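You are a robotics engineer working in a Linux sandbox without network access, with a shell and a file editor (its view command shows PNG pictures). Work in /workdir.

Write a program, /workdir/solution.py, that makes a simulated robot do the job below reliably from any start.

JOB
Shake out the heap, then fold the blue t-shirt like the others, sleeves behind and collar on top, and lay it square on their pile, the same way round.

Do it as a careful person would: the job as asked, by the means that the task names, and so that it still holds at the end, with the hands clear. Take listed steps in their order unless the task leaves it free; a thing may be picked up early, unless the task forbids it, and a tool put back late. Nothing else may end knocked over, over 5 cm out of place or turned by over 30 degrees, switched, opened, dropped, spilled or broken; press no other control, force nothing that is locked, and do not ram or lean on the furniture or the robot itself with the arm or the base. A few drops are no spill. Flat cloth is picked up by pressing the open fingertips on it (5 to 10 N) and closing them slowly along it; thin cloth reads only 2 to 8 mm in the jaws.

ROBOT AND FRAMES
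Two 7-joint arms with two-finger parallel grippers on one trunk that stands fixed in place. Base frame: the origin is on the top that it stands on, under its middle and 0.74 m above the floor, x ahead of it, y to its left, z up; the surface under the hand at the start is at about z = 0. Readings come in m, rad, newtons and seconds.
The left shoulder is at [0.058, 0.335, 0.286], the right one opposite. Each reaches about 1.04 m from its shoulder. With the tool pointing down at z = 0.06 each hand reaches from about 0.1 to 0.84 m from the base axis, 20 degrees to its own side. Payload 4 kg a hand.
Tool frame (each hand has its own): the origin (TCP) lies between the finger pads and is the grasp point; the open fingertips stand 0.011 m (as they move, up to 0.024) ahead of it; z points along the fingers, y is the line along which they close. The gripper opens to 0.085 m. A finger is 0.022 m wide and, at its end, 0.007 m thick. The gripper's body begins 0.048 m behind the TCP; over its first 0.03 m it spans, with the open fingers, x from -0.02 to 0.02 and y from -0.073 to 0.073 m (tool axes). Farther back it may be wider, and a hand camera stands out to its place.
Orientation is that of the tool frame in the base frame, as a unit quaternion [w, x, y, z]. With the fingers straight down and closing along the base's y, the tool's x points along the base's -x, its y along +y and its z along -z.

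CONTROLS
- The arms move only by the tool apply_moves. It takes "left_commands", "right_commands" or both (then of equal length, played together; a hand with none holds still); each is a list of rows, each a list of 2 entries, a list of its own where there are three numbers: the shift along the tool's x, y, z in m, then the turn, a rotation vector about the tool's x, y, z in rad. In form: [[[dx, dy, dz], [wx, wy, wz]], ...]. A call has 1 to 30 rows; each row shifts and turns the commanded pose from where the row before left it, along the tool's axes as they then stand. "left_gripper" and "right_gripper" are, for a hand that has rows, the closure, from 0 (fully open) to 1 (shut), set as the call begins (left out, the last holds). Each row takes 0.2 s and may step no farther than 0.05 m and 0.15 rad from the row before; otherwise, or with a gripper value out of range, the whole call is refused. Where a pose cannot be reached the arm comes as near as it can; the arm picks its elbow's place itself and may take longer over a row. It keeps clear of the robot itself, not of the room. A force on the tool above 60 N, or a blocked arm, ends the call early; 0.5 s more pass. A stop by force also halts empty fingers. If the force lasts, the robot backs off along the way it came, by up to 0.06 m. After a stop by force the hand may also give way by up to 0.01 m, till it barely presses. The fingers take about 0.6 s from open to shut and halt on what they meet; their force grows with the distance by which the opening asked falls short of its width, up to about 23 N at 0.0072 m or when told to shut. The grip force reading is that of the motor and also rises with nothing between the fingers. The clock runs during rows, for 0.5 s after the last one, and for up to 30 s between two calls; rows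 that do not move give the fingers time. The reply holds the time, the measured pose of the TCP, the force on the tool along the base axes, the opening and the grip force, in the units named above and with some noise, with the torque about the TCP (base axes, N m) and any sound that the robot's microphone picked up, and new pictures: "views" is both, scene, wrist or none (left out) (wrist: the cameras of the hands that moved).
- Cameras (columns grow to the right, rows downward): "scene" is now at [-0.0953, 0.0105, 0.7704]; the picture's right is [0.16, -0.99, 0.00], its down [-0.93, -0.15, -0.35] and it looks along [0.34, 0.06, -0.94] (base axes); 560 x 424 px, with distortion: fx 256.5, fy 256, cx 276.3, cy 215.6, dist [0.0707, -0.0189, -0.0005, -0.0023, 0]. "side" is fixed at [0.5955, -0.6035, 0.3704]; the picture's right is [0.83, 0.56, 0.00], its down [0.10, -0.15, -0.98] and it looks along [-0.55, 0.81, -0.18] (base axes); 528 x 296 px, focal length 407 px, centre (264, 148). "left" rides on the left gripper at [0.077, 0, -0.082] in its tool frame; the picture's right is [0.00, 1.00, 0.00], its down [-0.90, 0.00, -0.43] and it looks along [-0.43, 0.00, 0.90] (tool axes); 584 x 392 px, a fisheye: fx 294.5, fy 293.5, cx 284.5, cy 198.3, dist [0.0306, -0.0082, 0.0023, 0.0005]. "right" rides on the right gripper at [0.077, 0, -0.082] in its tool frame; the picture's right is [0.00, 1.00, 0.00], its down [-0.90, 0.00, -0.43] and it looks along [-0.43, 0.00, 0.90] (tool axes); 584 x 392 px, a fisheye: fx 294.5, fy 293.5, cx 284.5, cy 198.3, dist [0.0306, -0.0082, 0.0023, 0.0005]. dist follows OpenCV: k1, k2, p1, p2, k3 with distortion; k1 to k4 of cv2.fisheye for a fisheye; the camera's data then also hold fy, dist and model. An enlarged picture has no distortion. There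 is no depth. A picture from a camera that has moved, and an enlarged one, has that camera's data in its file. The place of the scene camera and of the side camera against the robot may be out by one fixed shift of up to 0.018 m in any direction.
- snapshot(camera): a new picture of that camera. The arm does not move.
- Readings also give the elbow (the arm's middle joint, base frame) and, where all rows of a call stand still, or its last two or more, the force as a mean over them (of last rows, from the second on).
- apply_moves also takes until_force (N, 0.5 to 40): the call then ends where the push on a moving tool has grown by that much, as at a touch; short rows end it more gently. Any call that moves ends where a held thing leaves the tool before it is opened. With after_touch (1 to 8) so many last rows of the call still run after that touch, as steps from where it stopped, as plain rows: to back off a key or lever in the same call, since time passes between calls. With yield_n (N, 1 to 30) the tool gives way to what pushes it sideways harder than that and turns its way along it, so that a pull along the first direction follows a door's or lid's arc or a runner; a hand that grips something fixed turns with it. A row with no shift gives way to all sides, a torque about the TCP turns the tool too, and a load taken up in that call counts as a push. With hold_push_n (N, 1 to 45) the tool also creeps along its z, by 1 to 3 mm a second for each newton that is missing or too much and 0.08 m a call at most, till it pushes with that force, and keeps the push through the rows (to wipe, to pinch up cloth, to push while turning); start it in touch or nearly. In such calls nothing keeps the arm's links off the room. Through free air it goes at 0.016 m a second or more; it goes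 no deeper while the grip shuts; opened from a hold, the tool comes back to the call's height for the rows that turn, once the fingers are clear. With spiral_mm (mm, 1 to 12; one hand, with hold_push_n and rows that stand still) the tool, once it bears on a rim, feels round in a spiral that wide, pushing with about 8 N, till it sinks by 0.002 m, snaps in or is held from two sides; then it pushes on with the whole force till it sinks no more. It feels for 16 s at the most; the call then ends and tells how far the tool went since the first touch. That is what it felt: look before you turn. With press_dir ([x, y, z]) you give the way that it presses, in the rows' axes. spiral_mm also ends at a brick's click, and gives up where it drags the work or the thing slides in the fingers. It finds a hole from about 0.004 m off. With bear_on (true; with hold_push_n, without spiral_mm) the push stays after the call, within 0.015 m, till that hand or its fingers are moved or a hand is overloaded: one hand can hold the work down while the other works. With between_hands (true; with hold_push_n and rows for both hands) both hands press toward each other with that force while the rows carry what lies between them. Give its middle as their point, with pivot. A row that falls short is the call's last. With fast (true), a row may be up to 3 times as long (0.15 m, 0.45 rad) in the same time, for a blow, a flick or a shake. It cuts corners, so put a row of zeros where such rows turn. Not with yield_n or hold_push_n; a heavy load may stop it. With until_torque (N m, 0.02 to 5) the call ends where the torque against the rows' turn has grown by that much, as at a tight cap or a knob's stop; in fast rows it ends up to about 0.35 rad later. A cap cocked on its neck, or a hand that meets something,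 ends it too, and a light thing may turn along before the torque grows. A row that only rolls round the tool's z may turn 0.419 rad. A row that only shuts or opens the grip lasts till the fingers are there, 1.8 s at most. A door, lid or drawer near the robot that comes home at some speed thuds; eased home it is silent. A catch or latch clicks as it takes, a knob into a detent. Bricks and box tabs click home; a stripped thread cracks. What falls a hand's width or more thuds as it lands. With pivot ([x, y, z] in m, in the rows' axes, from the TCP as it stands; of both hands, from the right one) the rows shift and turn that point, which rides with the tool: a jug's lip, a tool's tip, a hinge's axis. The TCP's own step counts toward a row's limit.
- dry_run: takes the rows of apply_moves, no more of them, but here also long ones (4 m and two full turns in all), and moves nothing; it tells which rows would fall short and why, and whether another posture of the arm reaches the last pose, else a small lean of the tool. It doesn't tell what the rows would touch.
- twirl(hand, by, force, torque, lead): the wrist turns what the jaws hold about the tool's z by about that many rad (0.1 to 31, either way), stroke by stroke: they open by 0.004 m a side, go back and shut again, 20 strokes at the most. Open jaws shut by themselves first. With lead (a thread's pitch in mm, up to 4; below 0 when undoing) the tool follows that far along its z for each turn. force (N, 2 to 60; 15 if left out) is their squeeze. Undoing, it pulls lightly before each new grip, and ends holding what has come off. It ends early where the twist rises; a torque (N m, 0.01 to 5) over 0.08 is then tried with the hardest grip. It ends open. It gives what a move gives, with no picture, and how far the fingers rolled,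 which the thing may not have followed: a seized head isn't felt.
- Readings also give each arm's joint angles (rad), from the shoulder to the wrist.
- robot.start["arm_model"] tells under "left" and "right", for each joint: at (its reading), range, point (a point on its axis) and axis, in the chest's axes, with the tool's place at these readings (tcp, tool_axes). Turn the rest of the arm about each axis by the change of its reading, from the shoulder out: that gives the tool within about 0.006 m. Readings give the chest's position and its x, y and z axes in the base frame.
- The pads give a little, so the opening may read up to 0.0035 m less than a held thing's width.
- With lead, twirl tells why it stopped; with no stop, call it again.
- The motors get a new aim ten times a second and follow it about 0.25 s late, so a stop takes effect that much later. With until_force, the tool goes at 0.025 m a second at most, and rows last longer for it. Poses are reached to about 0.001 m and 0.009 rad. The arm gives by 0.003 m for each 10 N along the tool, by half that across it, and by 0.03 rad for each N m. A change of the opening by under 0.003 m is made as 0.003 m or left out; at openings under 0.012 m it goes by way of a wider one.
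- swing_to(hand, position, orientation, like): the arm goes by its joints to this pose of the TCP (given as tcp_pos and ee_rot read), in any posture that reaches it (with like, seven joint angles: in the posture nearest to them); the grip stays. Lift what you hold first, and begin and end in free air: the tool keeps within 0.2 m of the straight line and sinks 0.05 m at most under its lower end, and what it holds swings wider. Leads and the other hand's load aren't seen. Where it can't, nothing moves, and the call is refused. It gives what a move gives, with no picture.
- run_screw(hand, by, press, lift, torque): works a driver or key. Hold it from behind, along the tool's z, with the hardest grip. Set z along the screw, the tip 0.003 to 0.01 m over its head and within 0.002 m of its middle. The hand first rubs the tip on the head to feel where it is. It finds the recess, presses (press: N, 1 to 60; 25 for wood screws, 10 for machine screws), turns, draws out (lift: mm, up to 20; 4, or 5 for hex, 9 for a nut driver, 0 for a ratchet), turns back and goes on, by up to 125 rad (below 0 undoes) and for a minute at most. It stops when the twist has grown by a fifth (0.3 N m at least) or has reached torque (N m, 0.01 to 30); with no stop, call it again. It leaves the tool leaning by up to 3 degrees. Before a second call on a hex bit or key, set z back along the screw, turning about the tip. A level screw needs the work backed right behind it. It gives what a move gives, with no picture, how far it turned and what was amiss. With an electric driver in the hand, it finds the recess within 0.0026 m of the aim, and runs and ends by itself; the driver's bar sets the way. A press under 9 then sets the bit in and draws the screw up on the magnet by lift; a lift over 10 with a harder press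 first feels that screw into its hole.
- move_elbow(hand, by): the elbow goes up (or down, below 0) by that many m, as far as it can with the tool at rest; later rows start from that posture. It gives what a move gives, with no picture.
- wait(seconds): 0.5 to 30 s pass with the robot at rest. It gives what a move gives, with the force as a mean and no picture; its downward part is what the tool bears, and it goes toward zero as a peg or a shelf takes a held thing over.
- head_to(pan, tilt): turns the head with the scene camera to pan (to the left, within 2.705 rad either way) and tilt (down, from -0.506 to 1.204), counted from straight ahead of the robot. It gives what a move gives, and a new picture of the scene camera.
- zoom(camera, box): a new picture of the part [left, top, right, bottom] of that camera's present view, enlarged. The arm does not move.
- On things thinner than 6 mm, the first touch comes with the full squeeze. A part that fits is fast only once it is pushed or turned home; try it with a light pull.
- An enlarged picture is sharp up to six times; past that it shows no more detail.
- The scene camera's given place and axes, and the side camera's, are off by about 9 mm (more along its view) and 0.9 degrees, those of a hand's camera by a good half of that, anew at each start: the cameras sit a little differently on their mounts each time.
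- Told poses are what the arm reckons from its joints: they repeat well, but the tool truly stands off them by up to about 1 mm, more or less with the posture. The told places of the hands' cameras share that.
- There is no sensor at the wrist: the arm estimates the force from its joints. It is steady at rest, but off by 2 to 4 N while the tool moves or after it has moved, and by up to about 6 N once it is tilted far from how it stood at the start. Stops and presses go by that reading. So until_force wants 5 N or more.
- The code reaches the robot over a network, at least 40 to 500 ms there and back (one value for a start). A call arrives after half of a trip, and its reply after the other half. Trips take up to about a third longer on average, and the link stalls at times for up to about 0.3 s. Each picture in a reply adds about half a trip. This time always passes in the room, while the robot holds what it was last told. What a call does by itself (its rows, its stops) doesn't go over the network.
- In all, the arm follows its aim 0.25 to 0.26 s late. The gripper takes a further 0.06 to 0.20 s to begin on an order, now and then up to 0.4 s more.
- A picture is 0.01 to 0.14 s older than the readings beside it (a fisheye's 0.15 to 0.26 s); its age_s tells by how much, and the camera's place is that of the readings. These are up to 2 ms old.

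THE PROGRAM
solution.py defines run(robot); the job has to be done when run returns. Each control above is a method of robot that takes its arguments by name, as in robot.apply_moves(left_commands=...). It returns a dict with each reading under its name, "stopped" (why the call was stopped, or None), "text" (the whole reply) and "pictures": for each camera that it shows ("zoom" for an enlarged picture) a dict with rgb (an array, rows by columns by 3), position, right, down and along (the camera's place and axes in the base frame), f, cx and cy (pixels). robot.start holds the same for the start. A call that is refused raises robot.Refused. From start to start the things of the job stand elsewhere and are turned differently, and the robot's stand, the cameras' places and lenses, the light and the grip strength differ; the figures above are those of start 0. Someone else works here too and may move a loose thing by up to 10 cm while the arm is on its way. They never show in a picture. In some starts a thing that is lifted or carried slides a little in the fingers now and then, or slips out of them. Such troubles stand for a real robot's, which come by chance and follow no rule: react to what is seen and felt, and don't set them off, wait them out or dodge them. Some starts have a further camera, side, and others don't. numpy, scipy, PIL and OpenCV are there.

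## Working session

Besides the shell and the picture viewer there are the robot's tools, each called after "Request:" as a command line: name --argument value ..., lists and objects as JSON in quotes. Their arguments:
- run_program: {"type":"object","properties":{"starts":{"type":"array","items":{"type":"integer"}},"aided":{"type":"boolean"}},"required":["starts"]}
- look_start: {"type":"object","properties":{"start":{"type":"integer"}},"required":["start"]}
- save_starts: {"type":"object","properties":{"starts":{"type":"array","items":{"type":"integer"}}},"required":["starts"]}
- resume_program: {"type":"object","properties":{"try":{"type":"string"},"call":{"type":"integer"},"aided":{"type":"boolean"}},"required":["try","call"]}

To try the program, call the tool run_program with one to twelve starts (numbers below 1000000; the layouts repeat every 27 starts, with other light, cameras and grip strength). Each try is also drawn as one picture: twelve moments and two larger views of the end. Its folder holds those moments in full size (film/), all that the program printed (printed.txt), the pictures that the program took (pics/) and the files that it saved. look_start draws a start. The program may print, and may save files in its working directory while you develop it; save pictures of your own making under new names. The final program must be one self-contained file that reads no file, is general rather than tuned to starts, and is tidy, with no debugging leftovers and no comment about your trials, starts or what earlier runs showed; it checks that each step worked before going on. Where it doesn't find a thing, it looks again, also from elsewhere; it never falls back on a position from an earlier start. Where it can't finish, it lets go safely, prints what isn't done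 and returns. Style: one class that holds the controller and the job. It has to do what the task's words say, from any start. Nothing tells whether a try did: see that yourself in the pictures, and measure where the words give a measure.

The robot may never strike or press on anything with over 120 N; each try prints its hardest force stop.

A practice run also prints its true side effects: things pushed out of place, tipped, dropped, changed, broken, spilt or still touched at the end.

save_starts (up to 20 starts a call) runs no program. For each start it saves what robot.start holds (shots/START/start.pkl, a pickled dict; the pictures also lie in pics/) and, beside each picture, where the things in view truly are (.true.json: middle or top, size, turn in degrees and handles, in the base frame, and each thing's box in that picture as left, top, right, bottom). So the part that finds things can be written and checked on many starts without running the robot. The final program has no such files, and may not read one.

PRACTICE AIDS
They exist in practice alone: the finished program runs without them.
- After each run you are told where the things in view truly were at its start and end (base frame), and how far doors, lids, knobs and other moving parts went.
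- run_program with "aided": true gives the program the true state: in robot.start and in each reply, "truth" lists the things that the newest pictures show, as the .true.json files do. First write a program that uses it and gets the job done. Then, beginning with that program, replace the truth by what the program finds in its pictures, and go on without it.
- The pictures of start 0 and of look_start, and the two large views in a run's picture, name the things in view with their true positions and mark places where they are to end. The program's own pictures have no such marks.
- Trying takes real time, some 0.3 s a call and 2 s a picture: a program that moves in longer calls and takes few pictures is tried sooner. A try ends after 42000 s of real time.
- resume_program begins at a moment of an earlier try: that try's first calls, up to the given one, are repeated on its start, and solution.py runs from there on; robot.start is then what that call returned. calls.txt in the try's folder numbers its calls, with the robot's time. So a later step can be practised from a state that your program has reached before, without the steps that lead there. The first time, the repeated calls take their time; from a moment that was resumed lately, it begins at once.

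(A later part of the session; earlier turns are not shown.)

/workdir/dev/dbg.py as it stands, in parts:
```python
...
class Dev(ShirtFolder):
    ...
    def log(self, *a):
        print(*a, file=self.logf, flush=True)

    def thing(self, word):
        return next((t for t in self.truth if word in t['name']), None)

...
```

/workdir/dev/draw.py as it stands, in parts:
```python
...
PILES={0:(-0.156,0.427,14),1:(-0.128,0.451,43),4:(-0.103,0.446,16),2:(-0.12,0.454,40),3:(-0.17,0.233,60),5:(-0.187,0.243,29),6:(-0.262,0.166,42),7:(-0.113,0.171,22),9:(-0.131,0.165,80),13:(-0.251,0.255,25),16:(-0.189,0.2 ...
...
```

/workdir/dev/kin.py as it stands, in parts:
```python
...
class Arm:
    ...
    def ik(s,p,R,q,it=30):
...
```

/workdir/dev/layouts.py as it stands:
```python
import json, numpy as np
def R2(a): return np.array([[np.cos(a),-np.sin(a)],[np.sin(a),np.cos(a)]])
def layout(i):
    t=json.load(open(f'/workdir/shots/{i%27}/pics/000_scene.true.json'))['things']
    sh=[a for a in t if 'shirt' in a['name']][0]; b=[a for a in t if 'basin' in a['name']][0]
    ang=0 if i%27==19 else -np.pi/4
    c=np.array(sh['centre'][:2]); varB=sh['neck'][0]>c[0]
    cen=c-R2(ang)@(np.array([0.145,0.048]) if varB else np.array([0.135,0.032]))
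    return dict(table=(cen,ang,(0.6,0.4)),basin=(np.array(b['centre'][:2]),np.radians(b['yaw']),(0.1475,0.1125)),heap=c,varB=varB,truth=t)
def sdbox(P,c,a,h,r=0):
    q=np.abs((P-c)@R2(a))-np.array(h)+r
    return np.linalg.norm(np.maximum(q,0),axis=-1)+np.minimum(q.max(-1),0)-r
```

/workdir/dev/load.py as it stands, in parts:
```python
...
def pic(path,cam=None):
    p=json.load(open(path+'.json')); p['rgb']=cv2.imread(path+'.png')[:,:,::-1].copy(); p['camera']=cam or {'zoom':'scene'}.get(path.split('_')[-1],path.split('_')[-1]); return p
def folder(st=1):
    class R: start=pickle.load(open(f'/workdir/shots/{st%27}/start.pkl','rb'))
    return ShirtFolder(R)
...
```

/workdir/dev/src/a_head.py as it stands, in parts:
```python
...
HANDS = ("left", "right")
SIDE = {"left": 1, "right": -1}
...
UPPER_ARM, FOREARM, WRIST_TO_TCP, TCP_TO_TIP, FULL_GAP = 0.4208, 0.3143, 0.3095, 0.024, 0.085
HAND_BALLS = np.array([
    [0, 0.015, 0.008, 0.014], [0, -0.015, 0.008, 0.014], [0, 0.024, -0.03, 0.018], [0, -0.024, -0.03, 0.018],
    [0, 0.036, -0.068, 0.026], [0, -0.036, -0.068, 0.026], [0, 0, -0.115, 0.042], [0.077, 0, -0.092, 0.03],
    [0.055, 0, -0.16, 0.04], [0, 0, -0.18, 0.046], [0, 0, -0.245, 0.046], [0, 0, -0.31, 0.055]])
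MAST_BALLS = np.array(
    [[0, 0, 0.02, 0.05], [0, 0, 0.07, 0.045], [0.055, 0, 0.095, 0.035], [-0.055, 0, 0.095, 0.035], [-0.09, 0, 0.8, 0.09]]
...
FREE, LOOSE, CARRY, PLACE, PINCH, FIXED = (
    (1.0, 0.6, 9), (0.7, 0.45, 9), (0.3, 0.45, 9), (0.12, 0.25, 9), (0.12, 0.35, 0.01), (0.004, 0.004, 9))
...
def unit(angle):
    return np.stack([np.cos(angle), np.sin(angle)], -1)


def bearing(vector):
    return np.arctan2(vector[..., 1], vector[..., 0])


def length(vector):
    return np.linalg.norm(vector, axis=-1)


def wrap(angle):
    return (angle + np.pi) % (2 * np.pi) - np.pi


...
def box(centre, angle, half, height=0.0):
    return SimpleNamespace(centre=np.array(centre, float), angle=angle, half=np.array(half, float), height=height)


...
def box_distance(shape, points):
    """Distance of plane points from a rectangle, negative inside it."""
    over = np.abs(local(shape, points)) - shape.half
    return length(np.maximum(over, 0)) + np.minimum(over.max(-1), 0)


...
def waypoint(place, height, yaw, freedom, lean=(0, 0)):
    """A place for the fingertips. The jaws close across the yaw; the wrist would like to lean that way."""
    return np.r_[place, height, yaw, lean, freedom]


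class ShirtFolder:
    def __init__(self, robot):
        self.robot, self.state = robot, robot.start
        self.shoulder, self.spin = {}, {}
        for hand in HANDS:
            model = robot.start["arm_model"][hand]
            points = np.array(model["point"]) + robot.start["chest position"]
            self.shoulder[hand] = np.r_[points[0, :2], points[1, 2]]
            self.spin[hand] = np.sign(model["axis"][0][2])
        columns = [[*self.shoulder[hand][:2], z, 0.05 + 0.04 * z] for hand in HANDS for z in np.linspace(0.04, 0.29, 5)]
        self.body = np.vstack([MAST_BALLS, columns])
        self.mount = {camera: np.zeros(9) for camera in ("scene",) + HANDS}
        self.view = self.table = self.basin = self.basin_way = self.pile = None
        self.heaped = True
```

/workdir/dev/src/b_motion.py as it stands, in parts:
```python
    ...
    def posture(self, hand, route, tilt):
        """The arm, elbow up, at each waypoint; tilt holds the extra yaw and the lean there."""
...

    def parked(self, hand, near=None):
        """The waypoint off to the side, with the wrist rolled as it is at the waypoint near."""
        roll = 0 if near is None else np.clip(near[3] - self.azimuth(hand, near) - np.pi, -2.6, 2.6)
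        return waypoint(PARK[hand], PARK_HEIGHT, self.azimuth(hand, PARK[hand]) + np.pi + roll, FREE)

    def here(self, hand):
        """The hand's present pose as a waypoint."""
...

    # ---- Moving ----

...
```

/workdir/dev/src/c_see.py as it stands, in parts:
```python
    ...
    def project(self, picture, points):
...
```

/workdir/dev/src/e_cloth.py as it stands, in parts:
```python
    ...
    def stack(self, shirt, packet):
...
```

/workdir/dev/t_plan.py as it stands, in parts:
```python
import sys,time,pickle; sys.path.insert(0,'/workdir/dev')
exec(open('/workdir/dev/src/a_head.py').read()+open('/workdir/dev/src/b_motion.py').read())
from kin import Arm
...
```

```bash
cd /workdir/dev; cat > t_null.py <<'E'
from load import *
from kin import Arm
import re
f=folder(1); A={h:Arm(f.robot.start,h) for h in HANDS}
def pose(h,tip,yl):
    r=np.array([waypoint(tip[:2],tip[2],yl[0],FREE)]); a=f.posture(h,r,np.array([[0,yl[1],yl[2]]])); return a.tcp[0],a.axes[0]
for st in (28,31,43,51):
    L=open(f'/workdir/runs/008_start{st}/log.txt').read().split('\n'); last={}; who=''
    for l in L:
        if re.match(r'\d+ ',l): who=l
        m=re.match(r'\s+([lr]) tip (\[.*?\]) yaw/lean (\[.*?\]) .* (\[[^\[]*\])$',l)
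        if not m: continue
        h={'l':'left','r':'right'}[m[1]]; tip,yl,q=(np.array(eval(m[i])) for i in (2,3,4))
        if h in last and 'set_out' in who and 'apply' in who and ('fold' in who or 1):
            t0,y0,q0=last[h]
            yl2=yl.copy(); 
            qq=A[h].ik(*pose(h,t0,y0),q0)[0]
            for s in np.linspace(0,1,40)[1:]: qq=A[h].ik(*pose(h,t0+s*(tip-t0),y0+s*(yl2-y0)),qq)[0]
            print(st,who[:4],h[0],q0,'->',q,'sim',qq.round(1))
        last[h]=(tip,yl,q)
E
python3 t_null.py | head -50
```

```text
28 15 a l [-1.3 -0.1 -0.1  1.9 -0.   1.3 -0.5] -> [-0.4  0.1 -1.   2.1  0.1  1.  -0.6] sim [-0.6  0.1 -1.2  2.1  0.1  1.  -0.7]
28 15 a r [-1.1 -0.1  0.   1.9 -0.   1.3 -0.7] -> [-0.2  0.3 -1.1  2.   0.3  1.1 -1. ] sim [-0.2  0.2 -1.1  2.   0.2  1.1 -1. ]
28 26 a r [-1.1 -0.1  0.1  1.9  0.   1.3 -1.2] -> [ 0.1  0.7 -0.7  1.5  0.5  1.1 -1.6] sim [ 0.1  0.7 -0.7  1.5  0.5  1.1 -1.6]
28 35 a l [-1.1 -0.1  0.   1.9  0.   1.3 -0.6] -> [-0.4  0.1 -1.   2.1  0.1  1.  -0.7] sim [-0.4  0.1 -1.   2.1  0.1  1.  -0.6]
28 35 a r [-1.2 -0.1 -0.   1.9 -0.   1.3 -0.7] -> [-0.2  0.3 -1.2  2.   0.3  1.1 -1. ] sim [-0.2  0.3 -1.2  2.   0.3  1.1 -1.1]
28 43 a l [-1.2 -0.   0.   1.9 -0.   1.3 -2.3] -> [-0.2  0.2 -1.1  2.2  0.2  0.8 -2.7] sim [-0.2  0.3 -1.2  2.2  0.3  0.8 -2.7]
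28 43 a r [-1.2 -0.  -0.   1.9 -0.   1.3 -2.4] -> [ 0.1  0.4 -1.1  2.1  0.3  0.8 -2.9] sim [-1.4 -0.3 -2.   2.1 -0.5  0.9 -1.9]
28 58 a l [-1.1 -0.1  0.1  1.9  0.   1.3  1. ] -> [ 0.3  0.6 -1.1  1.9  0.6  1.1  0.4] sim [ 0.3  0.6 -1.1  1.9  0.6  1.1  0.4]
28 58 a r [-1.1 -0.1  0.1  1.9  0.   1.3  0.6] -> [-0.   0.6 -0.7  1.6  0.4  1.1  0.2] sim [-0.   0.6 -0.7  1.6  0.4  1.1  0.3]
28 74 a l [-1.  -0.1  0.1  1.9  0.   1.3  1.4] -> [ 0.   0.3 -1.   2.1  0.4  0.9  1.1] sim [ 0.   0.3 -1.   2.1  0.4  0.9  1.1]
28 74 a r [-1.3 -0.1 -0.1  1.9  0.   1.3 -0.2] -> [-0.8 -0.4 -1.5  2.3 -0.5  1.   0.5] sim [-0.8 -0.4 -1.5  2.3 -0.5  1.   0.6]
28 89 a l [-1.1 -0.1  0.   1.9  0.   1.3  1.5] -> [ 0.5  1.1 -0.7  0.6  0.6  1.6  1.3] sim [ 0.5  1.1 -0.8  0.6  0.7  1.6  1.3]
28 89 a r [-1.2 -0.1 -0.   1.9 -0.   1.3  0.8] -> [-0.4  0.2 -0.7  2.1  0.2  0.8  0.5] sim [-0.4  0.2 -0.7  2.1  0.2  0.8  0.5]
28 104  l [-1.2 -0.  -0.   1.9  0.   1.3 -0.7] -> [-1.3 -0.8 -2.1  1.5 -0.7  1.2 -0.1] sim [-1.3 -0.8 -2.1  1.5 -0.7  1.2 -0. ]
28 104  r [-1.  -0.1  0.1  1.9  0.   1.3 -1. ] -> [-0.3  0.2 -0.6  2.1  0.   0.9 -1. ] sim [-0.3  0.2 -0.6  2.1  0.1  0.9 -1. ]
28 118  l [-1.2 -0.1 -0.   1.9 -0.   1.3 -0.2] -> [ 0.3  0.7 -0.9  1.5  0.6  1.2 -0.7] sim [ 0.3  0.8 -0.9  1.5  0.6  1.2 -0.7]
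28 139  r [-1.1 -0.1  0.1  1.9  0.   1.3  0.3] -> [-1.   0.1  0.1  2.3 -0.   0.7  0.3] sim [-1.   0.1  0.   2.3  0.   0.7  0.3]
31 15 a l [-1.2 -0.1 -0.   1.9 -0.   1.3 -0.5] -> [-0.4  0.1 -1.   2.1  0.1  1.  -0.6] sim [-0.5  0.1 -1.   2.1  0.1  1.  -0.6]
31 15 a r [-1.1 -0.1  0.1  1.9  0.   1.3 -0.7] -> [-0.2  0.3 -1.1  2.   0.3  1.1 -1. ] sim [-0.2  0.2 -1.   2.   0.2  1.  -1. ]
31 26 a r [-1.1 -0.1  0.1  1.9  0.   1.3 -1.2] -> [ 0.   0.7 -0.7  1.6  0.5  1.1 -1.6] sim [ 0.1  0.7 -0.7  1.6  0.5  1.1 -1.6]
31 35 a l [-1.1 -0.1  0.   1.9  0.   1.3 -0.5] -> [-0.4  0.1 -1.   2.   0.1  1.  -0.7] sim [-0.4  0.1 -1.   2.   0.1  1.  -0.6]
31 35 a r [-1.3 -0.1 -0.1  1.9 -0.   1.3 -0.7] -> [-0.2  0.3 -1.1  1.9  0.3  1.1 -1. ] sim [-0.2  0.4 -1.2  1.9  0.4  1.1 -1.1]
31 43 a l [-1.2 -0.1  0.   1.9 -0.   1.3 -2.3] -> [-0.2  0.2 -1.1  2.2  0.2  0.8 -2.6] sim [-0.3  0.2 -1.2  2.3  0.3  0.8 -2.7]
31 43 a r [-1.2 -0.   0.   1.9 -0.   1.3 -2.4] -> [ 0.1  0.4 -1.   2.1  0.3  0.8 -2.9] sim [-1.4 -0.3 -2.1  2.1 -0.5  0.9 -1.9]
31 58 a l [-1.1 -0.1  0.1  1.9  0.   1.3 -0.4] -> [ 0.2  0.5 -1.1  2.   0.6  1.  -0.9] sim [ 0.2  0.5 -1.1  2.   0.6  1.  -0.9]
31 58 a r [-1.  -0.1  0.1  1.9  0.   1.3  1.9] -> [-0.1  0.5 -0.7  1.8  0.4  1.   1.5] sim [-0.   0.5 -0.7  1.8  0.4  1.   1.6]
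31 74 a l [-1.1 -0.   0.   1.9  0.   1.3 -0.9] -> [-1.4 -0.8 -2.2  1.4 -0.7  1.3 -0.3] sim [-1.5 -0.8 -2.3  1.4 -0.6  1.3 -0.4]
31 74 a r [-1.2 -0.1 -0.   1.9 -0.   1.3 -0.6] -> [-0.1  0.6 -0.6  1.6  0.4  1.1 -1. ] sim [-0.1  0.6 -0.7  1.6  0.4  1.1 -1. ]
31 89 a l [-1.3 -0.1 -0.1  1.9 -0.   1.3  0. ] -> [-0.2  0.5 -0.8  1.9  0.4  1.  -0.4] sim [-0.2  0.5 -0.8  1.9  0.4  1.  -0.4]
31 89 a r [-1.1 -0.1  0.   1.9 -0.   1.3 -0.9] -> [ 0.4  1.1 -0.7  0.6  0.6  1.6 -1.1] sim [ 0.4  1.1 -0.7  0.6  0.6  1.5 -1.2]
31 104  l [-1.1 -0.1  0.1  1.9  0.   1.3 -1.7] -> [ 0.3  1.  -0.7  0.8  0.5  1.5 -1.9] sim [ 0.3  1.  -0.7  0.8  0.5  1.5 -1.9]
31 104  r [-1.2 -0.1 -0.   1.9 -0.   1.3  0.8] -> [-0.   0.7 -0.6  1.5  0.4  1.1  0.5] sim [-0.1  0.7 -0.7  1.5  0.4  1.1  0.5]
31 118  l [-1.  -0.1  0.2  1.9  0.   1.3 -1.9] -> [ 0.3  0.7 -0.8  1.6  0.5  1.1 -2.4] sim [ 0.3  0.7 -0.8  1.6  0.5  1.1 -2.4]
31 138  r [-1.1 -0.1  0.1  1.9  0.   1.3  0.4] -> [-1.1  0.2  0.1  2.2 -0.   0.7  0.4] sim [-1.1  0.2  0.1  2.2 -0.   0.7  0.4]
43 15 a l [-1.1 -0.1  0.   1.9  0.   1.3 -1. ] -> [-1.2 -0.3 -1.8  2.  -0.4  1.1 -0.5] sim [-1.2 -0.3 -1.9  2.  -0.3  1.1 -0.5]
43 15 a r [-1.1 -0.1  0.1  1.9  0.   1.3 -0.5] -> [-0.6 -0.3 -0.8  2.3 -0.2  1.1 -0.1] sim [-0.5 -0.2 -0.7  2.3 -0.2  1.1 -0.2]
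43 26 a r [-1.2 -0.1 -0.   1.9 -0.   1.3 -0.8] -> [-0.2  0.6 -0.6  1.7  0.4  1.  -1.2] sim [-0.2  0.6 -0.6  1.7  0.4  1.  -1.2]
43 35 a l [-1.3 -0.1 -0.1  1.9 -0.   1.3 -0.9] -> [-0.1  0.3 -1.2  2.   0.4  1.1 -1.3] sim [-1.2 -0.3 -1.8  2.  -0.4  1.1 -0.4]
43 35 a r [-1.3 -0.1 -0.1  1.9 -0.   1.3 -0.5] -> [-0.5 -0.2 -0.9  2.2 -0.1  1.1 -0.3] sim [-0.7 -0.2 -1.   2.2 -0.2  1.1 -0.2]
43 43 a l [-1.1 -0.   0.1  1.9 -0.   1.3 -2.4] -> [ 0.3  0.4 -1.   2.1  0.4  0.9 -3. ] sim [-1.3 -0.4 -2.1  2.1 -0.5  1.  -2. ]
43 43 a r [-1.2 -0.   0.   1.9 -0.   1.3 -2.3] -> [-0.3  0.1 -1.3  2.3  0.2  0.8 -2.7] sim [-1.  -0.2 -1.7  2.3 -0.2  0.9 -2.1]
43 58 a l [-1.1 -0.  -0.   1.9  0.   1.3 -0.7] -> [-1.3 -0.7 -2.1  1.6 -0.7  1.2  0. ] sim [-1.4 -0.7 -2.2  1.6 -0.6  1.2 -0. ]
43 58 a r [-1.1 -0.1  0.1  1.9  0.   1.3 -0.8] -> [-0.4  0.4 -0.6  2.   0.3  0.9 -1. ] sim [-0.3  0.3 -0.6  2.   0.2  0.9 -1. ]
43 74 a l [-1.2 -0.1 -0.1  1.9  0.   1.3  1.7] -> [ 0.1  0.5 -1.   2.   0.5  0.9  1.1] sim [ 0.1  0.5 -1.1  2.   0.6  1.   1.1]
43 74 a r [-1.2 -0.  -0.1  1.9  0.1  1.3 -0.7] -> [ 0.1  0.3 -1.3  2.3  0.2  0.9 -0.9] sim [-0.8 -0.4 -1.6  2.3 -0.5  1.1  0.2]
43 89 a l [-1.  -0.1  0.1  1.9  0.   1.3  1.6] -> [ 0.8  1.1 -0.8  0.5  0.9  1.5  1.4] sim [ 0.8  1.1 -0.8  0.5  0.9  1.5  1.4]
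43 89 a r [-1.2 -0.1 -0.   1.9  0.   1.3  0.7] -> [-0.6  0.1 -0.6  2.3  0.1  0.8  0.6] sim [-0.6  0.1 -0.7  2.3  0.1  0.8  0.5]
43 104  l [-1.2 -0.1 -0.1  1.9  0.   1.3 -0.5] -> [-1.3 -0.8 -2.1  1.4 -0.7  1.3  0.1] sim [-1.2 -0.9 -2.   1.4 -0.8  1.3  0.2]
43 104  r [-1.  -0.1  0.1  1.9  0.   1.3 -1.2] -> [-0.5  0.1 -0.6  2.3 -0.1  0.9 -0.9] sim [-0.4  0.1 -0.5  2.3 -0.1  0.9 -0.9]
43 118  l [-1.2 -0.1 -0.1  1.9 -0.   1.3 -0. ] -> [ 0.5  0.8 -1.   1.4  0.7  1.3 -0.5] sim [ 0.4  0.9 -1.   1.4  0.8  1.3 -0.6]Exception ignored on flushing sys.stdout:
BrokenPipeError: [Errno 32] Broken pipe
```

```bash
cd /workdir/dev; cp -r src src_v1; python3 - <<'E'
s=open('src/a_head.py').read()
old=s[s.index("        self.shoulder, self.spin = {}, {}"):s.index("        columns = [[")]
new='''        self.model = {hand: SimpleNamespace(**{key: np.array(value) for key, value in model.items()})
                      for hand, model in robot.start["arm_model"].items() if hand in HANDS}
        self.chest = np.array(robot.start["chest position"])
        self.shoulder = {hand: self.chest + np.r_[model.point[0, :2], model.point[1, 2]] for hand, model in self.model.items()}
'''
s=s.replace(old,new)
open('src/a_head.py','w').write(s)
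s=open('src/b_motion.py').read()
i=s.index("    # ---- Moving ----")
head='''
    # ---- Planning: the fingertips' way is given, the arms' postures along it are chosen ----

    def azimuth(self, hand, place):
        return bearing(np.asarray(place)[..., :2] - self.shoulder[hand][:2])

    def posture(self, hand, joints):
        """The tool's pose at these joint angles, the joints' axes, and balls that stand for the arm."""
        model = self.model[hand]
        turns = Rotation.from_rotvec(((joints - model.at)[..., None] * model.axis).reshape(-1, 3)).as_matrix()
        frame, place = np.broadcast_to(np.eye(3), (*joints.shape[:-1], 3, 3)), self.chest
        points, hinges = [], []
        for turn, link, axis in zip(np.moveaxis(turns.reshape(*joints.shape, 3, 3), -3, 0),
                                    np.diff(model.point, axis=0, prepend=0), model.axis):
            place = place + frame @ link
            points.append(place), hinges.append(frame @ axis)
            frame = frame @ turn
        tcp, axes = place + frame @ (model.tcp - model.point[6]), frame @ model.tool_axes.T
        balls = [tcp[..., None, :] + HAND_BALLS[:, :3] @ np.swapaxes(axes, -1, -2)]
        balls += [points[start][..., None, :] + np.linspace(0.25, reach, 4)[:, None] * (points[start - 2] - points[start])[..., None, :]
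                  for start, reach in ((5, 1), (3, 0.85))]
        return SimpleNamespace(joints=joints, tcp=tcp, axes=axes, points=np.stack(points, -2), hinges=np.stack(hinges, -2),
                               balls=np.concatenate(balls, -2))

    def elbow_up(self, hand, route, reverse=0):
        """Rough joint angles along a route, in front of the mast. With reverse (1 or -1) the shoulder is turned round."""
        arm = route[:, :3] + (0, 0, WRIST_TO_TCP + TCP_TO_TIP) - self.shoulder[hand]
        azimuth = np.unwrap(bearing(arm))
        azimuth = np.where((SIDE[hand] * route[:, 1] < 0) & (SIDE[hand] * azimuth < -1.5), -1.5 * SIDE[hand], azimuth)
        radius = np.maximum(length(arm[:, :2]), 0.26)
        chord = np.minimum(np.hypot(radius, arm[:, 2]), 0.68)
        pitch = np.arctan2(radius, arm[:, 2]) - np.arccos((UPPER_ARM ** 2 + chord ** 2 - FOREARM ** 2) / (2 * UPPER_ARM * chord))
        bend = np.arccos((chord ** 2 - UPPER_ARM ** 2 - FOREARM ** 2) / (2 * UPPER_ARM * FOREARM))
        spin, zero = np.sign(self.model[hand].axis[0, 2]), 0 * pitch
        return np.stack([spin * azimuth + np.pi * reverse, -pitch if reverse else pitch, zero + np.pi * reverse, bend, zero,
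                         np.pi - pitch - bend, spin * (route[:, 3] - azimuth - np.pi)], -1)

    @staticmethod
    def overlap(balls, radii, others, other_radii):
        """How far each ball comes too near to the nearest of the others."""
        squares = (balls ** 2).sum(-1)[..., None] + (others ** 2).sum(-1)[..., None, :] - 2 * balls @ np.swapaxes(others, -1, -2)
        return np.maximum(0.012 + radii - (np.sqrt(np.abs(squares)) - other_radii).min(-1), 0) / 0.004

    def strain(self, hand, arm, route, things):
        """What speaks against an arm's postures along a route, as residuals for each waypoint."""
        _, jaws, down = np.moveaxis(arm.axes, -1, 0)
        limits, solid = self.model[hand].range, arm.balls[..., 4:, :]
        heights = [solid[..., 2]] + [np.maximum(box_distance(thing, solid[..., :2]), solid[..., 2] - thing.height) for thing in things]
        excess = np.concatenate([
            (np.abs(arm.joints - limits.mean(1)) - np.ptp(limits, axis=1) / 2 + JOINT_MARGINS) / 0.04,
            (0.008 + ARM_RADII[4:] - np.min(heights, 0)) / 0.004, (down[..., 2:] + np.cos(STEEPEST_LEAN)) / 0.04], -1)
        return np.concatenate([
            (arm.tcp + TCP_TO_TIP * down - route[:, :3]) / 0.005, (down - np.c_[-np.sin(route[:, 4:6]), -np.cos(length(route[:, 4:6]))]) / route[:, 7:8],
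            wrap(bearing(jaws) - np.pi / 2 - route[:, 3] + np.pi)[..., None] / route[:, 6:7], jaws[..., 2:] / route[:, 8:9],
            arm.joints[..., [4, 6]] / 6, np.maximum(excess, 0),
            self.overlap(arm.balls[..., :18, :], ARM_RADII[:18], self.body[:, :3], self.body[:, 3]),
            self.overlap(arm.balls[..., :10, :], ARM_RADII[:10], arm.balls[..., 16:, :], ARM_RADII[16:])], -1)

    def densified(self, routes):
        """Routes with waypoints put in between, round the shoulder where a hand is free, and where the given ones lie."""
        keys = [0]
        for step in np.abs(np.diff(np.array(list(routes.values())), axis=1)).max(0):
            keys.append(keys[-1] + int(max(length(step[:3]) / 0.11, step[3] / 0.7)) + 1)
        dense = {}
        for hand, route in routes.items():
            route = np.array(route)
            columns = np.c_[route, np.unwrap(self.azimuth(hand, route)), length(route[:, :2] - self.shoulder[hand][:2])]
            table = np.stack([np.interp(np.arange(keys[-1] + 1), keys, column) for column in columns.T], -1)
            free = np.interp(np.arange(keys[-1] + 1), keys, route[:, 6] == FREE[0]) > 0
            table[free, :2] = (self.shoulder[hand][:2] + table[:, -1:] * unit(table[:, -2]))[free]
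            dense[hand] = table[:, :-2]
        return dense, keys

    def plan(self, routes, things, guesses=None, held=False, rounds=40):
        """Fits joint angles to the routes by damped Gauss-Newton steps; held keeps the arms' present angles at the start.

        The arms follow rows with the least joint motion, so turning an elbow without moving the tool is costly here."""
        dense, keys = self.densified(routes)
        hands, count = tuple(routes), keys[-1] + 1
        joints = np.hstack([guesses[hand] if guesses else self.elbow_up(hand, dense[hand]) for hand in hands])
        width = joints.shape[1]
        parts = {hand: np.s_[..., 7 * index:7 * index + 7] for index, hand in enumerate(hands)}
        idle = [self.posture(hand, self.joints(hand)).balls for hand in HANDS if hand not in hands]
        nudges, waypoints = np.vstack([np.zeros(width), 1e-4 * np.eye(width)])[:, None], np.arange(count)

        def judge(candidate):
            arms = {hand: self.posture(hand, (candidate + nudges)[parts[hand]]) for hand in hands}
            one, other = [arm.balls for arm in arms.values()] + idle
            terms = np.concatenate([self.strain(hand, arms[hand], dense[hand], things) for hand in hands]
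                                   + [self.overlap(one, ARM_RADII, other, ARM_RADII)], -1)
            stiffness = np.tile(np.eye(width) / 0.8 ** 2, (count - 1, 1, 1))
            for hand, arm in arms.items():
                points, hinges = ((part[0, 1:] + part[0, :-1]) / 2 for part in (arm.points, arm.hinges))
                idle_turn = np.linalg.svd(np.concatenate([np.cross(hinges, points), hinges], -1))[0][..., -1]
                stiffness[:, parts[hand][1], parts[hand][1]] += idle_turn[:, None] * idle_turn[..., None] / NULL ** 2
            steps = np.diff(candidate, axis=0)
            pulls = np.einsum("nij,nj->ni", stiffness, steps)
            return (terms[0] ** 2).sum() + (pulls * steps).sum(), terms, stiffness, pulls

        best, damping = judge(joints), 300.0
        for _ in range(rounds):
            cost, terms, stiffness, pulls = best
            slopes = (terms[1:] - terms[0]) / 1e-4
            normal = np.zeros((count, width, count, width))
            normal[waypoints, :, waypoints] = np.einsum("inm,jnm->nij", slopes, slopes) + damping * np.eye(width)
            for first, second in itertools.product((0, 1), repeat=2):
                normal[waypoints[:-1] + first, :, waypoints[:-1] + second] += stiffness * (-1) ** (first + second)
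            gradient = np.einsum("inm,nm->ni", slopes, terms[0]) - np.diff(pulls, axis=0, prepend=0, append=0)
            step = np.linalg.solve(normal.reshape(joints.size, -1), -gradient.ravel()).reshape(joints.shape)
            step /= np.maximum(np.abs(step).max(1, keepdims=True) / 0.4, 1)
            trial = judge(joints + step)
            if trial[0] >= cost:
                damping *= 5
                continue
            joints, best, damping = joints + step, trial, damping / 3
            if trial[0] > 0.998 * cost and damping < 10:
                break
        arms = {hand: self.posture(hand, joints[parts[hand]]) for hand in hands}
        for hand, arm in arms.items():
            arm.tcp = dense[hand][:, :3] - TCP_TO_TIP * arm.axes[..., 2]
        return SimpleNamespace(cost=best[0], hands=hands, keys=keys, arms=arms, dense=dense, terms=best[1][0])

    def joints(self, hand):
        return np.array(self.state[hand + "_joint angles"])

'''
open('src/b_motion.py','w').write(head+s[s.index("    def parked("):])
s=open('src/a_head.py').read()
s=s.replace("MAST_BALLS = np.array(","ARM_RADII = np.r_[HAND_BALLS[:, 3], np.full(8, 0.052)]\nJOINT_MARGINS = np.array([0.12, 0.1, 0.12, 0.08, 0.15, 0.12, 0.15])\nSTEEPEST_LEAN, NULL = 0.95, 0.04\nMAST_BALLS = np.array(")
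open('src/a_head.py','w').write(s)
E
cat > t_fk.py <<'E'
from load import *
f=folder(1)
for h in HANDS:
    r=np.array([waypoint((0.4,0.1),0.05,2.5,CARRY),waypoint((0.4,-0.1),0.2,3.5,CARRY)])
    for rev in (0,1,-1):
        q=f.elbow_up(h,r,rev); a=f.posture(h,q); print(h,rev,q.round(2)[0],a.tcp.round(3).tolist(),bearing(a.axes[...,1]).round(2),a.axes[0,:,2].round(2))
    v=f.state; print(f.posture(h,f.joints(h)).tcp,v[h+'_tcp_pos'])
E
python3 t_fk.py
```

```text
left 0 [0.6  0.57 0.   1.95 0.   0.62 0.05] [[0.399, 0.099, 0.074], [0.399, -0.101, 0.224]] [-2.21 -1.21] [-0. -0. -1.]
left 1 [ 3.74 -0.57  3.14  1.95  0.    0.62  0.05] [[0.386, 0.079, 0.074], [0.381, -0.116, 0.224]] [-2.21 -1.21] [-0. -0. -1.]
left -1 [-2.55 -0.57 -3.14  1.95  0.    0.62  0.05] [[0.386, 0.079, 0.074], [0.381, -0.115, 0.224]] [-2.21 -1.21] [-0.  0. -1.]
[0.48815808 0.23808825 0.30213325] [0.488, 0.2385, 0.3025]
right 0 [ 0.9   0.8   0.    1.44  0.    0.9  -1.54] [[0.399, 0.101, 0.074], [0.399, -0.099, 0.224]] [-2.21 -1.21] [ 0. -0. -1.]
right 1 [ 4.04 -0.8   3.14  1.44  0.    0.9  -1.54] [[0.38, 0.115, 0.074], [0.386, -0.079, 0.224]] [-2.21 -1.21] [ 0. -0. -1.]
right -1 [-2.24 -0.8  -3.14  1.44  0.    0.9  -1.54] [[0.38, 0.115, 0.074], [0.386, -0.079, 0.224]] [-2.21 -1.21] [-0. -0. -1.]
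[ 0.43400889 -0.15249446  0.31045441] [0.4338, -0.1524, 0.3107]
```

```bash
cd /workdir/dev; sed -i 's| - np.pi / 2 - route\[:, 3\] + np.pi)\[| - np.pi / 2 - route[:, 3])[|' src/b_motion.py; cat > t_two.py <<'E'
from load import *
from draw import PILES
os.environ['OMP_NUM_THREADS']='1'
f=folder(1)
HANG=(0.5,0.6,9); LAY=(0.3,0.6,9)
def routes(pile,edge,jaw,flips,a0=np.radians(20),w=0.075):
    out={}
    ahead=unit(pile.angle)*(1 if edge=='collar' else -1)
    end=pile.centre+0.095*ahead; begin=end-0.2*ahead; A=pile.angle
    for h,fl in zip(HANDS,flips):
        s=SIDE[h]
        def wp(c,z,a,fr): return waypoint(np.array(c)+s*w*unit(a+np.pi/2),z,a+jaw+fl,fr)
        c0=np.array([0.35,0.0])
        r=[wp(c0,0.15,a0,CARRY),wp(c0,0.01,a0,PINCH),wp(c0,0.28,a0,CARRY),wp((0.17,0.14),0.3,np.radians(60),HANG),wp((0.0,0.165),0.3,np.radians(70),HANG)]
        if begin[1]>0.33: r.append(wp((-0.17,0.29),0.3,(A+np.radians(50))/2,HANG))
        r+=[wp(begin,0.27,A,LAY),wp(end,0.065,A,LAY),wp(end+0.02*ahead,0.1,A,LAY)]
        out[h]=r
    return out
def explain(plan):
    T=plan.terms**2; n=(T.shape[1]-20)//2; o={}
    for i,h in enumerate('LR'):
        t=T[:,i*n:(i+1)*n]; k=0
        for name,m in (('pos',3),('lean',3),('yaw',1),('lev',1),('roll',2),('lim',7),('floor',16),('steep',1),('body',18),('self',10)):
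            v=t[:,k:k+m].sum(); k+=m
            if v>3: o[h+name]=round(v)
    if T[:,-20:].sum()>3: o['arms']=round(T[:,-20:].sum())
    o['smooth']=round(plan.cost-T.sum()); return o
if __name__=='__main__':
  for i in map(int,sys.argv[1].split(',')):
    x,y,a=PILES[i]; pile=box((x,y),np.radians(a),(0.11,0.089),0.04)
    for edge in ('collar','fold'):
        res=[]; t=time.time()
        for jaw in (0,np.pi/2):
            for fl in itertools.product((-np.pi,0,np.pi),(0,np.pi,2*np.pi)):
                R=routes(pile,edge,jaw,fl); d,_=f.densified(R)
                for rev in (0,-1):
                    g={'left':f.elbow_up('left',d['left'],rev),'right':f.elbow_up('right',d['right'])}
                    if max(np.abs(v[:,6]).max() for v in g.values())>3.9: continue
                    if rev: g['left'][:,2]=-2.8
                    p=f.plan(R,[pile],g); res.append((round(p.cost),round(jaw,1),np.round(np.array(fl)/np.pi).tolist(),rev,explain(p)))
        res.sort(key=lambda r:r[0]); print(i,edge,len(res),'%.0fs'%(time.time()-t),*res[:2],flush=True)
E
export OMP_NUM_THREADS=1 OPENBLAS_NUM_THREADS=1; (python3 t_two.py 1,4,6,19 > /tmp/o1 2>&1 & python3 t_two.py 3,9,25,13 > /tmp/o2 2>&1; wait); cat /tmp/o1 /tmp/o2
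```

```text
1 collar 14 6s (120, 1.6, [0.0, 1.0], 0, {'Llean': 5, 'Rpos': 34, 'Rlean': 15, 'Rsteep': 7, 'Rbody': 36, 'smooth': 17}) (125, 1.6, [0.0, 1.0], -1, {'Llean': 6, 'Rpos': 36, 'Rlean': 15, 'Rsteep': 7, 'Rbody': 37, 'smooth': 17})
1 fold 14 6s (300, 1.6, [0.0, 0.0], 0, {'Llean': 5, 'Rpos': 95, 'Rlean': 7, 'Ryaw': 25, 'Rsteep': 7, 'Rbody': 126, 'smooth': 24}) (410, 1.6, [-1.0, 0.0], 0, {'Llean': 9, 'Rpos': 161, 'Rlean': 10, 'Ryaw': 15, 'Rsteep': 5, 'Rbody': 183, 'smooth': 22})
4 collar 12 6s (255, 1.6, [0.0, 1.0], 0, {'Llean': 5, 'Rpos': 111, 'Rlean': 17, 'Ryaw': 11, 'Rsteep': 7, 'Rbody': 85, 'smooth': 15}) (258, 1.6, [-1.0, 1.0], 0, {'Llean': 8, 'Rpos': 107, 'Rlean': 14, 'Ryaw': 10, 'Rsteep': 15, 'Rbody': 78, 'smooth': 21})
4 fold 12 7s (1120, 0, [0.0, 2.0], 0, {'Rpos': 653, 'Rlean': 13, 'Ryaw': 7, 'Rroll': 4, 'Rlim': 3, 'Rsteep': 35, 'Rbody': 325, 'arms': 15, 'smooth': 61}) (1318, 1.6, [0.0, 0.0], 0, {'Rpos': 251, 'Rlean': 19, 'Ryaw': 91, 'Rlim': 4, 'Rsteep': 104, 'Rbody': 777, 'smooth': 66})
6 collar 16 7s (14, 0, [0.0, 1.0], 0, {'Rlean': 6, 'smooth': 5}) (19, 1.6, [0.0, 0.0], 0, {'Rlean': 6, 'smooth': 6})
6 fold 16 6s (13, 0, [0.0, 1.0], 0, {'smooth': 8}) (17, 0, [0.0, 2.0], 0, {'Rroll': 3, 'smooth': 8})
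19 collar 14 6s (17, 0, [0.0, 1.0], 0, {'Rlean': 3, 'smooth': 9}) (36, 1.6, [-1.0, 1.0], 0, {'Llean': 7, 'Rlean': 5, 'Ryaw': 4, 'smooth': 11})
19 fold 14 6s (22, 0, [0.0, 1.0], 0, {'Llean': 4, 'Rlean': 4, 'smooth': 11}) (23, 1.6, [0.0, 0.0], 0, {'Llean': 5, 'Rlean': 3, 'smooth': 10})
3 collar 14 6s (13, 1.6, [0.0, 0.0], 0, {'smooth': 6}) (14, 0, [0.0, 2.0], 0, {'Rroll': 4, 'smooth': 6})
3 fold 14 5s (10, 0, [0.0, 1.0], 0, {'smooth': 6}) (12, 1.6, [0.0, 0.0], 0, {'smooth': 6})
9 collar 14 5s (14, 1.6, [0.0, 0.0], 0, {'smooth': 7}) (16, 0, [0.0, 1.0], 0, {'Rlean': 4, 'smooth': 8})
9 fold 14 6s (13, 0, [0.0, 1.0], 0, {'smooth': 6}) (16, 0, [0.0, 2.0], 0, {'Rroll': 4, 'smooth': 6})
25 collar 14 6s (183, 1.6, [0.0, 0.0], 0, {'Rpos': 54, 'Rlean': 9, 'Rsteep': 7, 'Rbody': 88, 'smooth': 15}) (189, 1.6, [-1.0, 0.0], 0, {'Llean': 7, 'Rpos': 53, 'Rlean': 9, 'Rsteep': 7, 'Rbody': 88, 'smooth': 16})
25 fold 14 7s (80, 0, [0.0, 0.0], 0, {'Llean': 4, 'Rpos': 3, 'Rlean': 15, 'Ryaw': 6, 'Rroll': 5, 'arms': 4, 'smooth': 33}) (260, 0, [0.0, 0.0], -1, {'Llean': 9, 'Rpos': 52, 'Rlean': 14, 'Ryaw': 67, 'Rroll': 5, 'Rsteep': 14, 'Rbody': 68, 'smooth': 26})
13 collar 16 7s (14, 0, [0.0, 1.0], 0, {'Rlean': 5, 'smooth': 6}) (17, 0, [0.0, 2.0], 0, {'Rlean': 5, 'Rroll': 3, 'smooth': 6})
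13 fold 16 7s (14, 0, [0.0, 1.0], 0, {'Rlean': 5, 'smooth': 7}) (16, 0, [0.0, 2.0], 0, {'Rlean': 4, 'Rroll': 3, 'smooth': 6})
```

```bash
cd /workdir/dev; cat > t_two2.py <<'E'
from t_two import *
def detail(p):
    for n in range(len(p.terms)):
        s=''
        for h in HANDS:
            a=p.arms[h]; g=length(a.balls[n][:,None]-f.body[:,:3])-f.body[:,3]-ARM_RADII[:,None]; g=g[:18]; i,j=np.unravel_index(g.argmin(),g.shape)
            s+=f' {h[0]} {p.dense[h][n,:3].round(2)} up {(-a.axes[n,:2,2]).round(2)} q {a.joints[n].round(1)} b{i}-{f.body[j,:3].round(2)} {g.min():.3f}' if h=='right' else f' l q {a.joints[n].round(1)}'
        print(n,'%4.0f'%(p.terms[n]**2).sum(),s)
if __name__=='__main__':
  for i,edge,fl in ((1,'collar',(0,np.pi)),(25,'collar',(0,0))):
    x,y,a=PILES[i]; pile=box((x,y),np.radians(a),(0.11,0.089),0.04)
    p=f.plan(routes(pile,edge,np.pi/2,fl),[pile],rounds=100); print(p.cost); detail(p)
E
python3 t_two2.py | cut -c1-200
```

```text
120.14093475094411
0    1  l q [1.3 0.3 0.5 2.  0.1 0.8 0.4] r [ 0.38 -0.07  0.15] up [0.27 0.  ] q [ 0.5  0.6 -0.1  1.6 -0.1  1.2  1.3] b17-[ 0.06 -0.33  0.29] 0.114
1    1  l q [ 1.2  0.5  0.4  2.1 -0.1  0.6  0.5] r [ 0.38 -0.07  0.08] up [ 0.32 -0.15] q [ 0.4  0.7 -0.1  1.7 -0.3  1.   1.5] b17-[ 0.06 -0.33  0.29] 0.115
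2    2  l q [ 0.9  0.6  0.2  2.2 -0.3  0.4  0.8] r [ 0.38 -0.07  0.01] up [ 0.18 -0.44] q [-0.   0.8 -0.4  2.  -0.4  0.4  2.1] b17-[ 0.06 -0.33  0.29] 0.115
3    1  l q [ 1.4  0.4  0.5  2.1 -0.   0.6  0.4] r [ 0.38 -0.07  0.1 ] up [ 0.31 -0.14] q [ 0.4  0.6 -0.1  1.7 -0.2  1.   1.5] b17-[ 0.06 -0.33  0.29] 0.114
4    1  l q [1.6 0.2 0.7 2.  0.2 0.9 0.2] r [ 0.38 -0.07  0.19] up [0.19 0.07] q [ 0.6  0.5 -0.1  1.6 -0.   1.3  1.2] b17-[ 0.06 -0.33  0.29] 0.114
5    1  l q [1.7 0.1 0.6 1.9 0.4 1.1 0. ] r [ 0.38 -0.07  0.28] up [0.1  0.11] q [ 0.7  0.4 -0.   1.4  0.   1.5  1.1] b17-[ 0.06 -0.33  0.29] 0.114
6    1  l q [ 1.8 -0.1  0.6  2.   0.4  1.3 -0.3] r [ 0.33 -0.01  0.29] up [0.12 0.12] q [ 0.8  0.4 -0.1  1.4  0.   1.6  1.1] b17-[ 0.06 -0.33  0.29] 0.114
7    1  l q [ 1.9 -0.1  0.4  2.   0.3  1.4 -0.6] r [0.28 0.04 0.29] up [0.12 0.13] q [ 0.9  0.5 -0.2  1.3  0.   1.6  1.2] b17-[ 0.06 -0.33  0.29] 0.114
8    1  l q [ 1.9 -0.2  0.3  2.   0.1  1.6 -0.9] r [0.23 0.1  0.3 ] up [0.07 0.1 ] q [ 1.   0.5 -0.2  1.2  0.1  1.6  1.2] b17-[ 0.06 -0.33  0.29] 0.114
9    1  l q [ 2.  -0.2  0.2  2.  -0.   1.6 -1.2] r [0.15 0.12 0.3 ] up [0.11 0.12] q [ 1.1  0.5 -0.3  1.2  0.   1.6  1.2] b7-[0.06 0.33 0.29] 0.111
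10    1  l q [ 2.  -0.1  0.   2.  -0.2  1.5 -1.4] r [0.07 0.14 0.3 ] up [0.13 0.11] q [ 1.3  0.5 -0.3  1.2  0.   1.6  1.1] b4-[0.06 0.33 0.29] 0.093
11    1  l q [ 2.2 -0.1 -0.1  2.  -0.2  1.5 -1.6] r [0.01 0.17 0.3 ] up [0.2  0.01] q [ 1.3  0.5 -0.3  1.2 -0.   1.5  0.9] b4-[0.06 0.33 0.29] 0.072
12    1  l q [ 2.3 -0.1 -0.3  1.9 -0.2  1.5 -1.8] r [-0.05  0.21  0.3 ] up [ 0.35 -0.13] q [ 1.3  0.5 -0.4  1.3 -0.2  1.2  0.8] b4-[0.06 0.33 0.29] 0.066
13    1  l q [ 2.5 -0.  -0.5  1.9 -0.1  1.3 -2.1] r [-0.12  0.24  0.3 ] up [ 0.43 -0.32] q [ 1.4  0.4 -0.4  1.5 -0.3  0.9  0.8] b12-[-0.08  0.    0.57] 0.050
14    2  l q [ 2.7  0.1 -0.8  1.9  0.1  1.2 -2.7] r [-0.15  0.32  0.27] up [ 0.43 -0.49] q [ 1.5  0.6 -0.4  1.5 -0.3  0.5  0.8] b13-[-0.08  0.    0.57] 0.031
15    1  l q [ 2.8  0.  -0.9  2.2  0.   0.8 -2.9] r [-0.1   0.37  0.2 ] up [ 0.32 -0.44] q [ 1.5  0.7 -0.3  1.3 -0.1  0.7  0.8] b6-[0.06 0.33 0.29] 0.022
16   79  l q [ 2.8  0.2 -0.9  2.3 -0.   0.6 -2.9] r [-0.06  0.42  0.13] up [ 0.86 -0.18] q [ 1.3  1.5 -0.5  0.1 -0.5  1.6  0.5] b6-[0.06 0.33 0.23] -0.008
17    4  l q [ 2.9  0.6 -0.8  2.4 -0.   0.3 -2.8] r [-0.01  0.46  0.06] up [ 0.78 -0.26] q [ 1.3  1.6 -0.5  0.1 -0.5  1.4  0.8] b6-[0.06 0.33 0.16] 0.009
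18    2  l q [ 2.9  0.5 -1.   2.4 -0.1  0.3 -2.9] r [0.01 0.47 0.1 ] up [ 0.6  -0.27] q [ 1.4  1.4 -0.4  0.1 -0.3  1.4  0.8] b9-[0.06 0.33 0.29] 0.012
182.97297349886293
0    0  l q [ 1.1  0.3  0.5  2.  -0.3  0.8  0.8] r [ 0.38 -0.07  0.15] up [-0.01 -0.07] q [ 0.8  0.4  0.2  1.9 -0.1  0.9 -1.7] b17-[ 0.06 -0.33  0.29] 0.114
1    0  l q [ 1.1  0.5  0.5  2.1 -0.4  0.7  0.9] r [ 0.38 -0.07  0.08] up [ 0.02 -0.05] q [ 0.8  0.5  0.1  2.  -0.2  0.7 -1.7] b17-[ 0.06 -0.33  0.29] 0.114
2    0  l q [ 1.1  0.6  0.4  2.1 -0.5  0.5  0.9] r [ 0.38 -0.07  0.01] up [ 0.02 -0.07] q [ 0.7  0.6  0.1  2.  -0.3  0.5 -1.6] b17-[ 0.06 -0.33  0.29] 0.115
3    0  l q [ 1.4  0.4  0.7  2.1 -0.2  0.6  0.6] r [ 0.38 -0.07  0.1 ] up [ 0.02 -0.04] q [ 0.8  0.5  0.2  1.9 -0.2  0.8 -1.7] b17-[ 0.06 -0.33  0.29] 0.114
4    0  l q [1.7 0.2 0.8 2.  0.  0.8 0.3] r [ 0.38 -0.07  0.19] up [ 0.01 -0.02] q [ 0.8  0.3  0.2  1.8 -0.1  1.  -1.8] b17-[ 0.06 -0.33  0.29] 0.114
5    1  l q [ 1.8 -0.   0.8  1.9  0.3  1.   0. ] r [ 0.38 -0.07  0.28] up [-0.02 -0.04] q [ 0.8  0.2  0.2  1.6 -0.1  1.3 -1.8] b17-[ 0.06 -0.33  0.29] 0.114
6    0  l q [ 1.9 -0.2  0.7  2.   0.3  1.2 -0.3] r [ 0.33 -0.01  0.29] up [ 0.03 -0.03] q [ 0.9  0.3  0.1  1.5 -0.1  1.3 -1.8] b17-[ 0.06 -0.33  0.29] 0.114
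7    0  l q [ 1.9 -0.3  0.6  2.   0.2  1.4 -0.6] r [0.28 0.04 0.29] up [ 0.09 -0.04] q [ 1.   0.3  0.   1.4 -0.1  1.4 -1.7] b17-[ 0.06 -0.33  0.29] 0.114
8    0  l q [ 1.9 -0.3  0.4  2.   0.1  1.5 -1. ] r [0.23 0.1  0.3 ] up [ 0.06 -0.02] q [ 1.1  0.4 -0.   1.3 -0.1  1.4 -1.7] b17-[ 0.06 -0.33  0.29] 0.114
9    0  l q [ 2.  -0.3  0.1  2.   0.   1.5 -1.4] r [0.15 0.12 0.3 ] up [0.07 0.01] q [ 1.3  0.4 -0.1  1.3 -0.   1.5 -1.8] b17-[ 0.06 -0.33  0.29] 0.114
10    0  l q [ 2.1 -0.2 -0.1  2.  -0.1  1.4 -1.8] r [0.07 0.14 0.3 ] up [0.08 0.02] q [ 1.4  0.4 -0.1  1.3 -0.   1.5 -1.9] b4-[-0.04  0.    0.36] 0.092
11    0  l q [ 2.2 -0.2 -0.3  2.  -0.1  1.4 -2.1] r [0.   0.19 0.29] up [ 0.12 -0.02] q [ 1.5  0.5 -0.2  1.2 -0.   1.4 -1.9] b3-[0.06 0.33 0.29] 0.061
12    0  l q [ 2.3 -0.1 -0.5  2.  -0.2  1.2 -2.4] r [-0.06  0.23  0.28] up [ 0.18 -0.1 ] q [ 1.6  0.6 -0.2  1.1 -0.1  1.3 -2. ] b13-[-0.09  0.    0.64] 0.037
13    1  l q [ 2.3 -0.1 -0.7  2.  -0.1  1.  -2.7] r [-0.13  0.28  0.27] up [ 0.25 -0.22] q [ 1.7  0.6 -0.2  1.1 -0.1  1.1 -2.1] b13-[-0.08  0.    0.57] 0.012
14    2  l q [ 2.4  0.  -0.7  2.2 -0.3  0.8 -2.7] r [-0.11  0.34  0.2 ] up [ 0.24 -0.32] q [ 1.7  0.7 -0.1  1.2 -0.1  0.9 -2.2] b7-[0.06 0.33 0.29] 0.010
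15  135  l q [ 2.5  0.3 -0.8  2.3 -0.3  0.5 -2.7] r [-0.09  0.41  0.13] up [ 0.86 -0.15] q [ 1.4  1.6 -0.7  0.1 -0.4  1.5 -1.2] b9-[0.06 0.33 0.23] -0.019
16   17  l q [ 2.9  0.5 -0.6  2.3 -0.2  0.4 -2.9] r [-0.07  0.47  0.06] up [ 0.77 -0.26] q [ 1.4  1.6 -0.6  0.1 -0.4  1.4 -1.4] b9-[0.06 0.33 0.16] 0.000
17   10  l q [ 2.8  0.4 -0.7  2.3 -0.3  0.4 -2.9] r [-0.07  0.49  0.1 ] up [ 0.78 -0.31] q [ 1.4  1.6 -0.6  0.1 -0.4  1.3 -1.4] b9-[0.06 0.33 0.23] 0.004
```

```bash
cd /workdir/dev; python3 - <<'E'
from load import *
f=folder(1)
ims=[]
for p,c in (('/workdir/runs/008_start28/pics/000_side','side'),('/workdir/runs/008_start28/pics/021_left','left'),('/workdir/runs/008_start28/pics/026_left','left'),('/workdir/runs/008_start28/pics/027_right','right')):
    P=pic(p,c if c!='side' else 'scene'); im=cv2.resize(P['rgb'][:,:,::-1],None,fx=1.5,fy=1.5,interpolation=cv2.INTER_CUBIC)
    for b in f.body:
        u=f.project(P,b[None,:3])[0]; v=f.project(P,b[None,:3]+b[3]*np.array(P['right']))[0]
        if u[0]>-100: cv2.circle(im,(u*1.5).astype(int).tolist(),int(1.5*length(v-u)),(0,0,255),1)
    ims.append(cv2.copyMakeBorder(im,0,588-im.shape[0],0,876-im.shape[1],0))
cv2.imwrite('/tmp/a.png',np.vstack([np.hstack(ims[:2]),np.hstack(ims[2:])]))
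E
```

```text
(no output)
```

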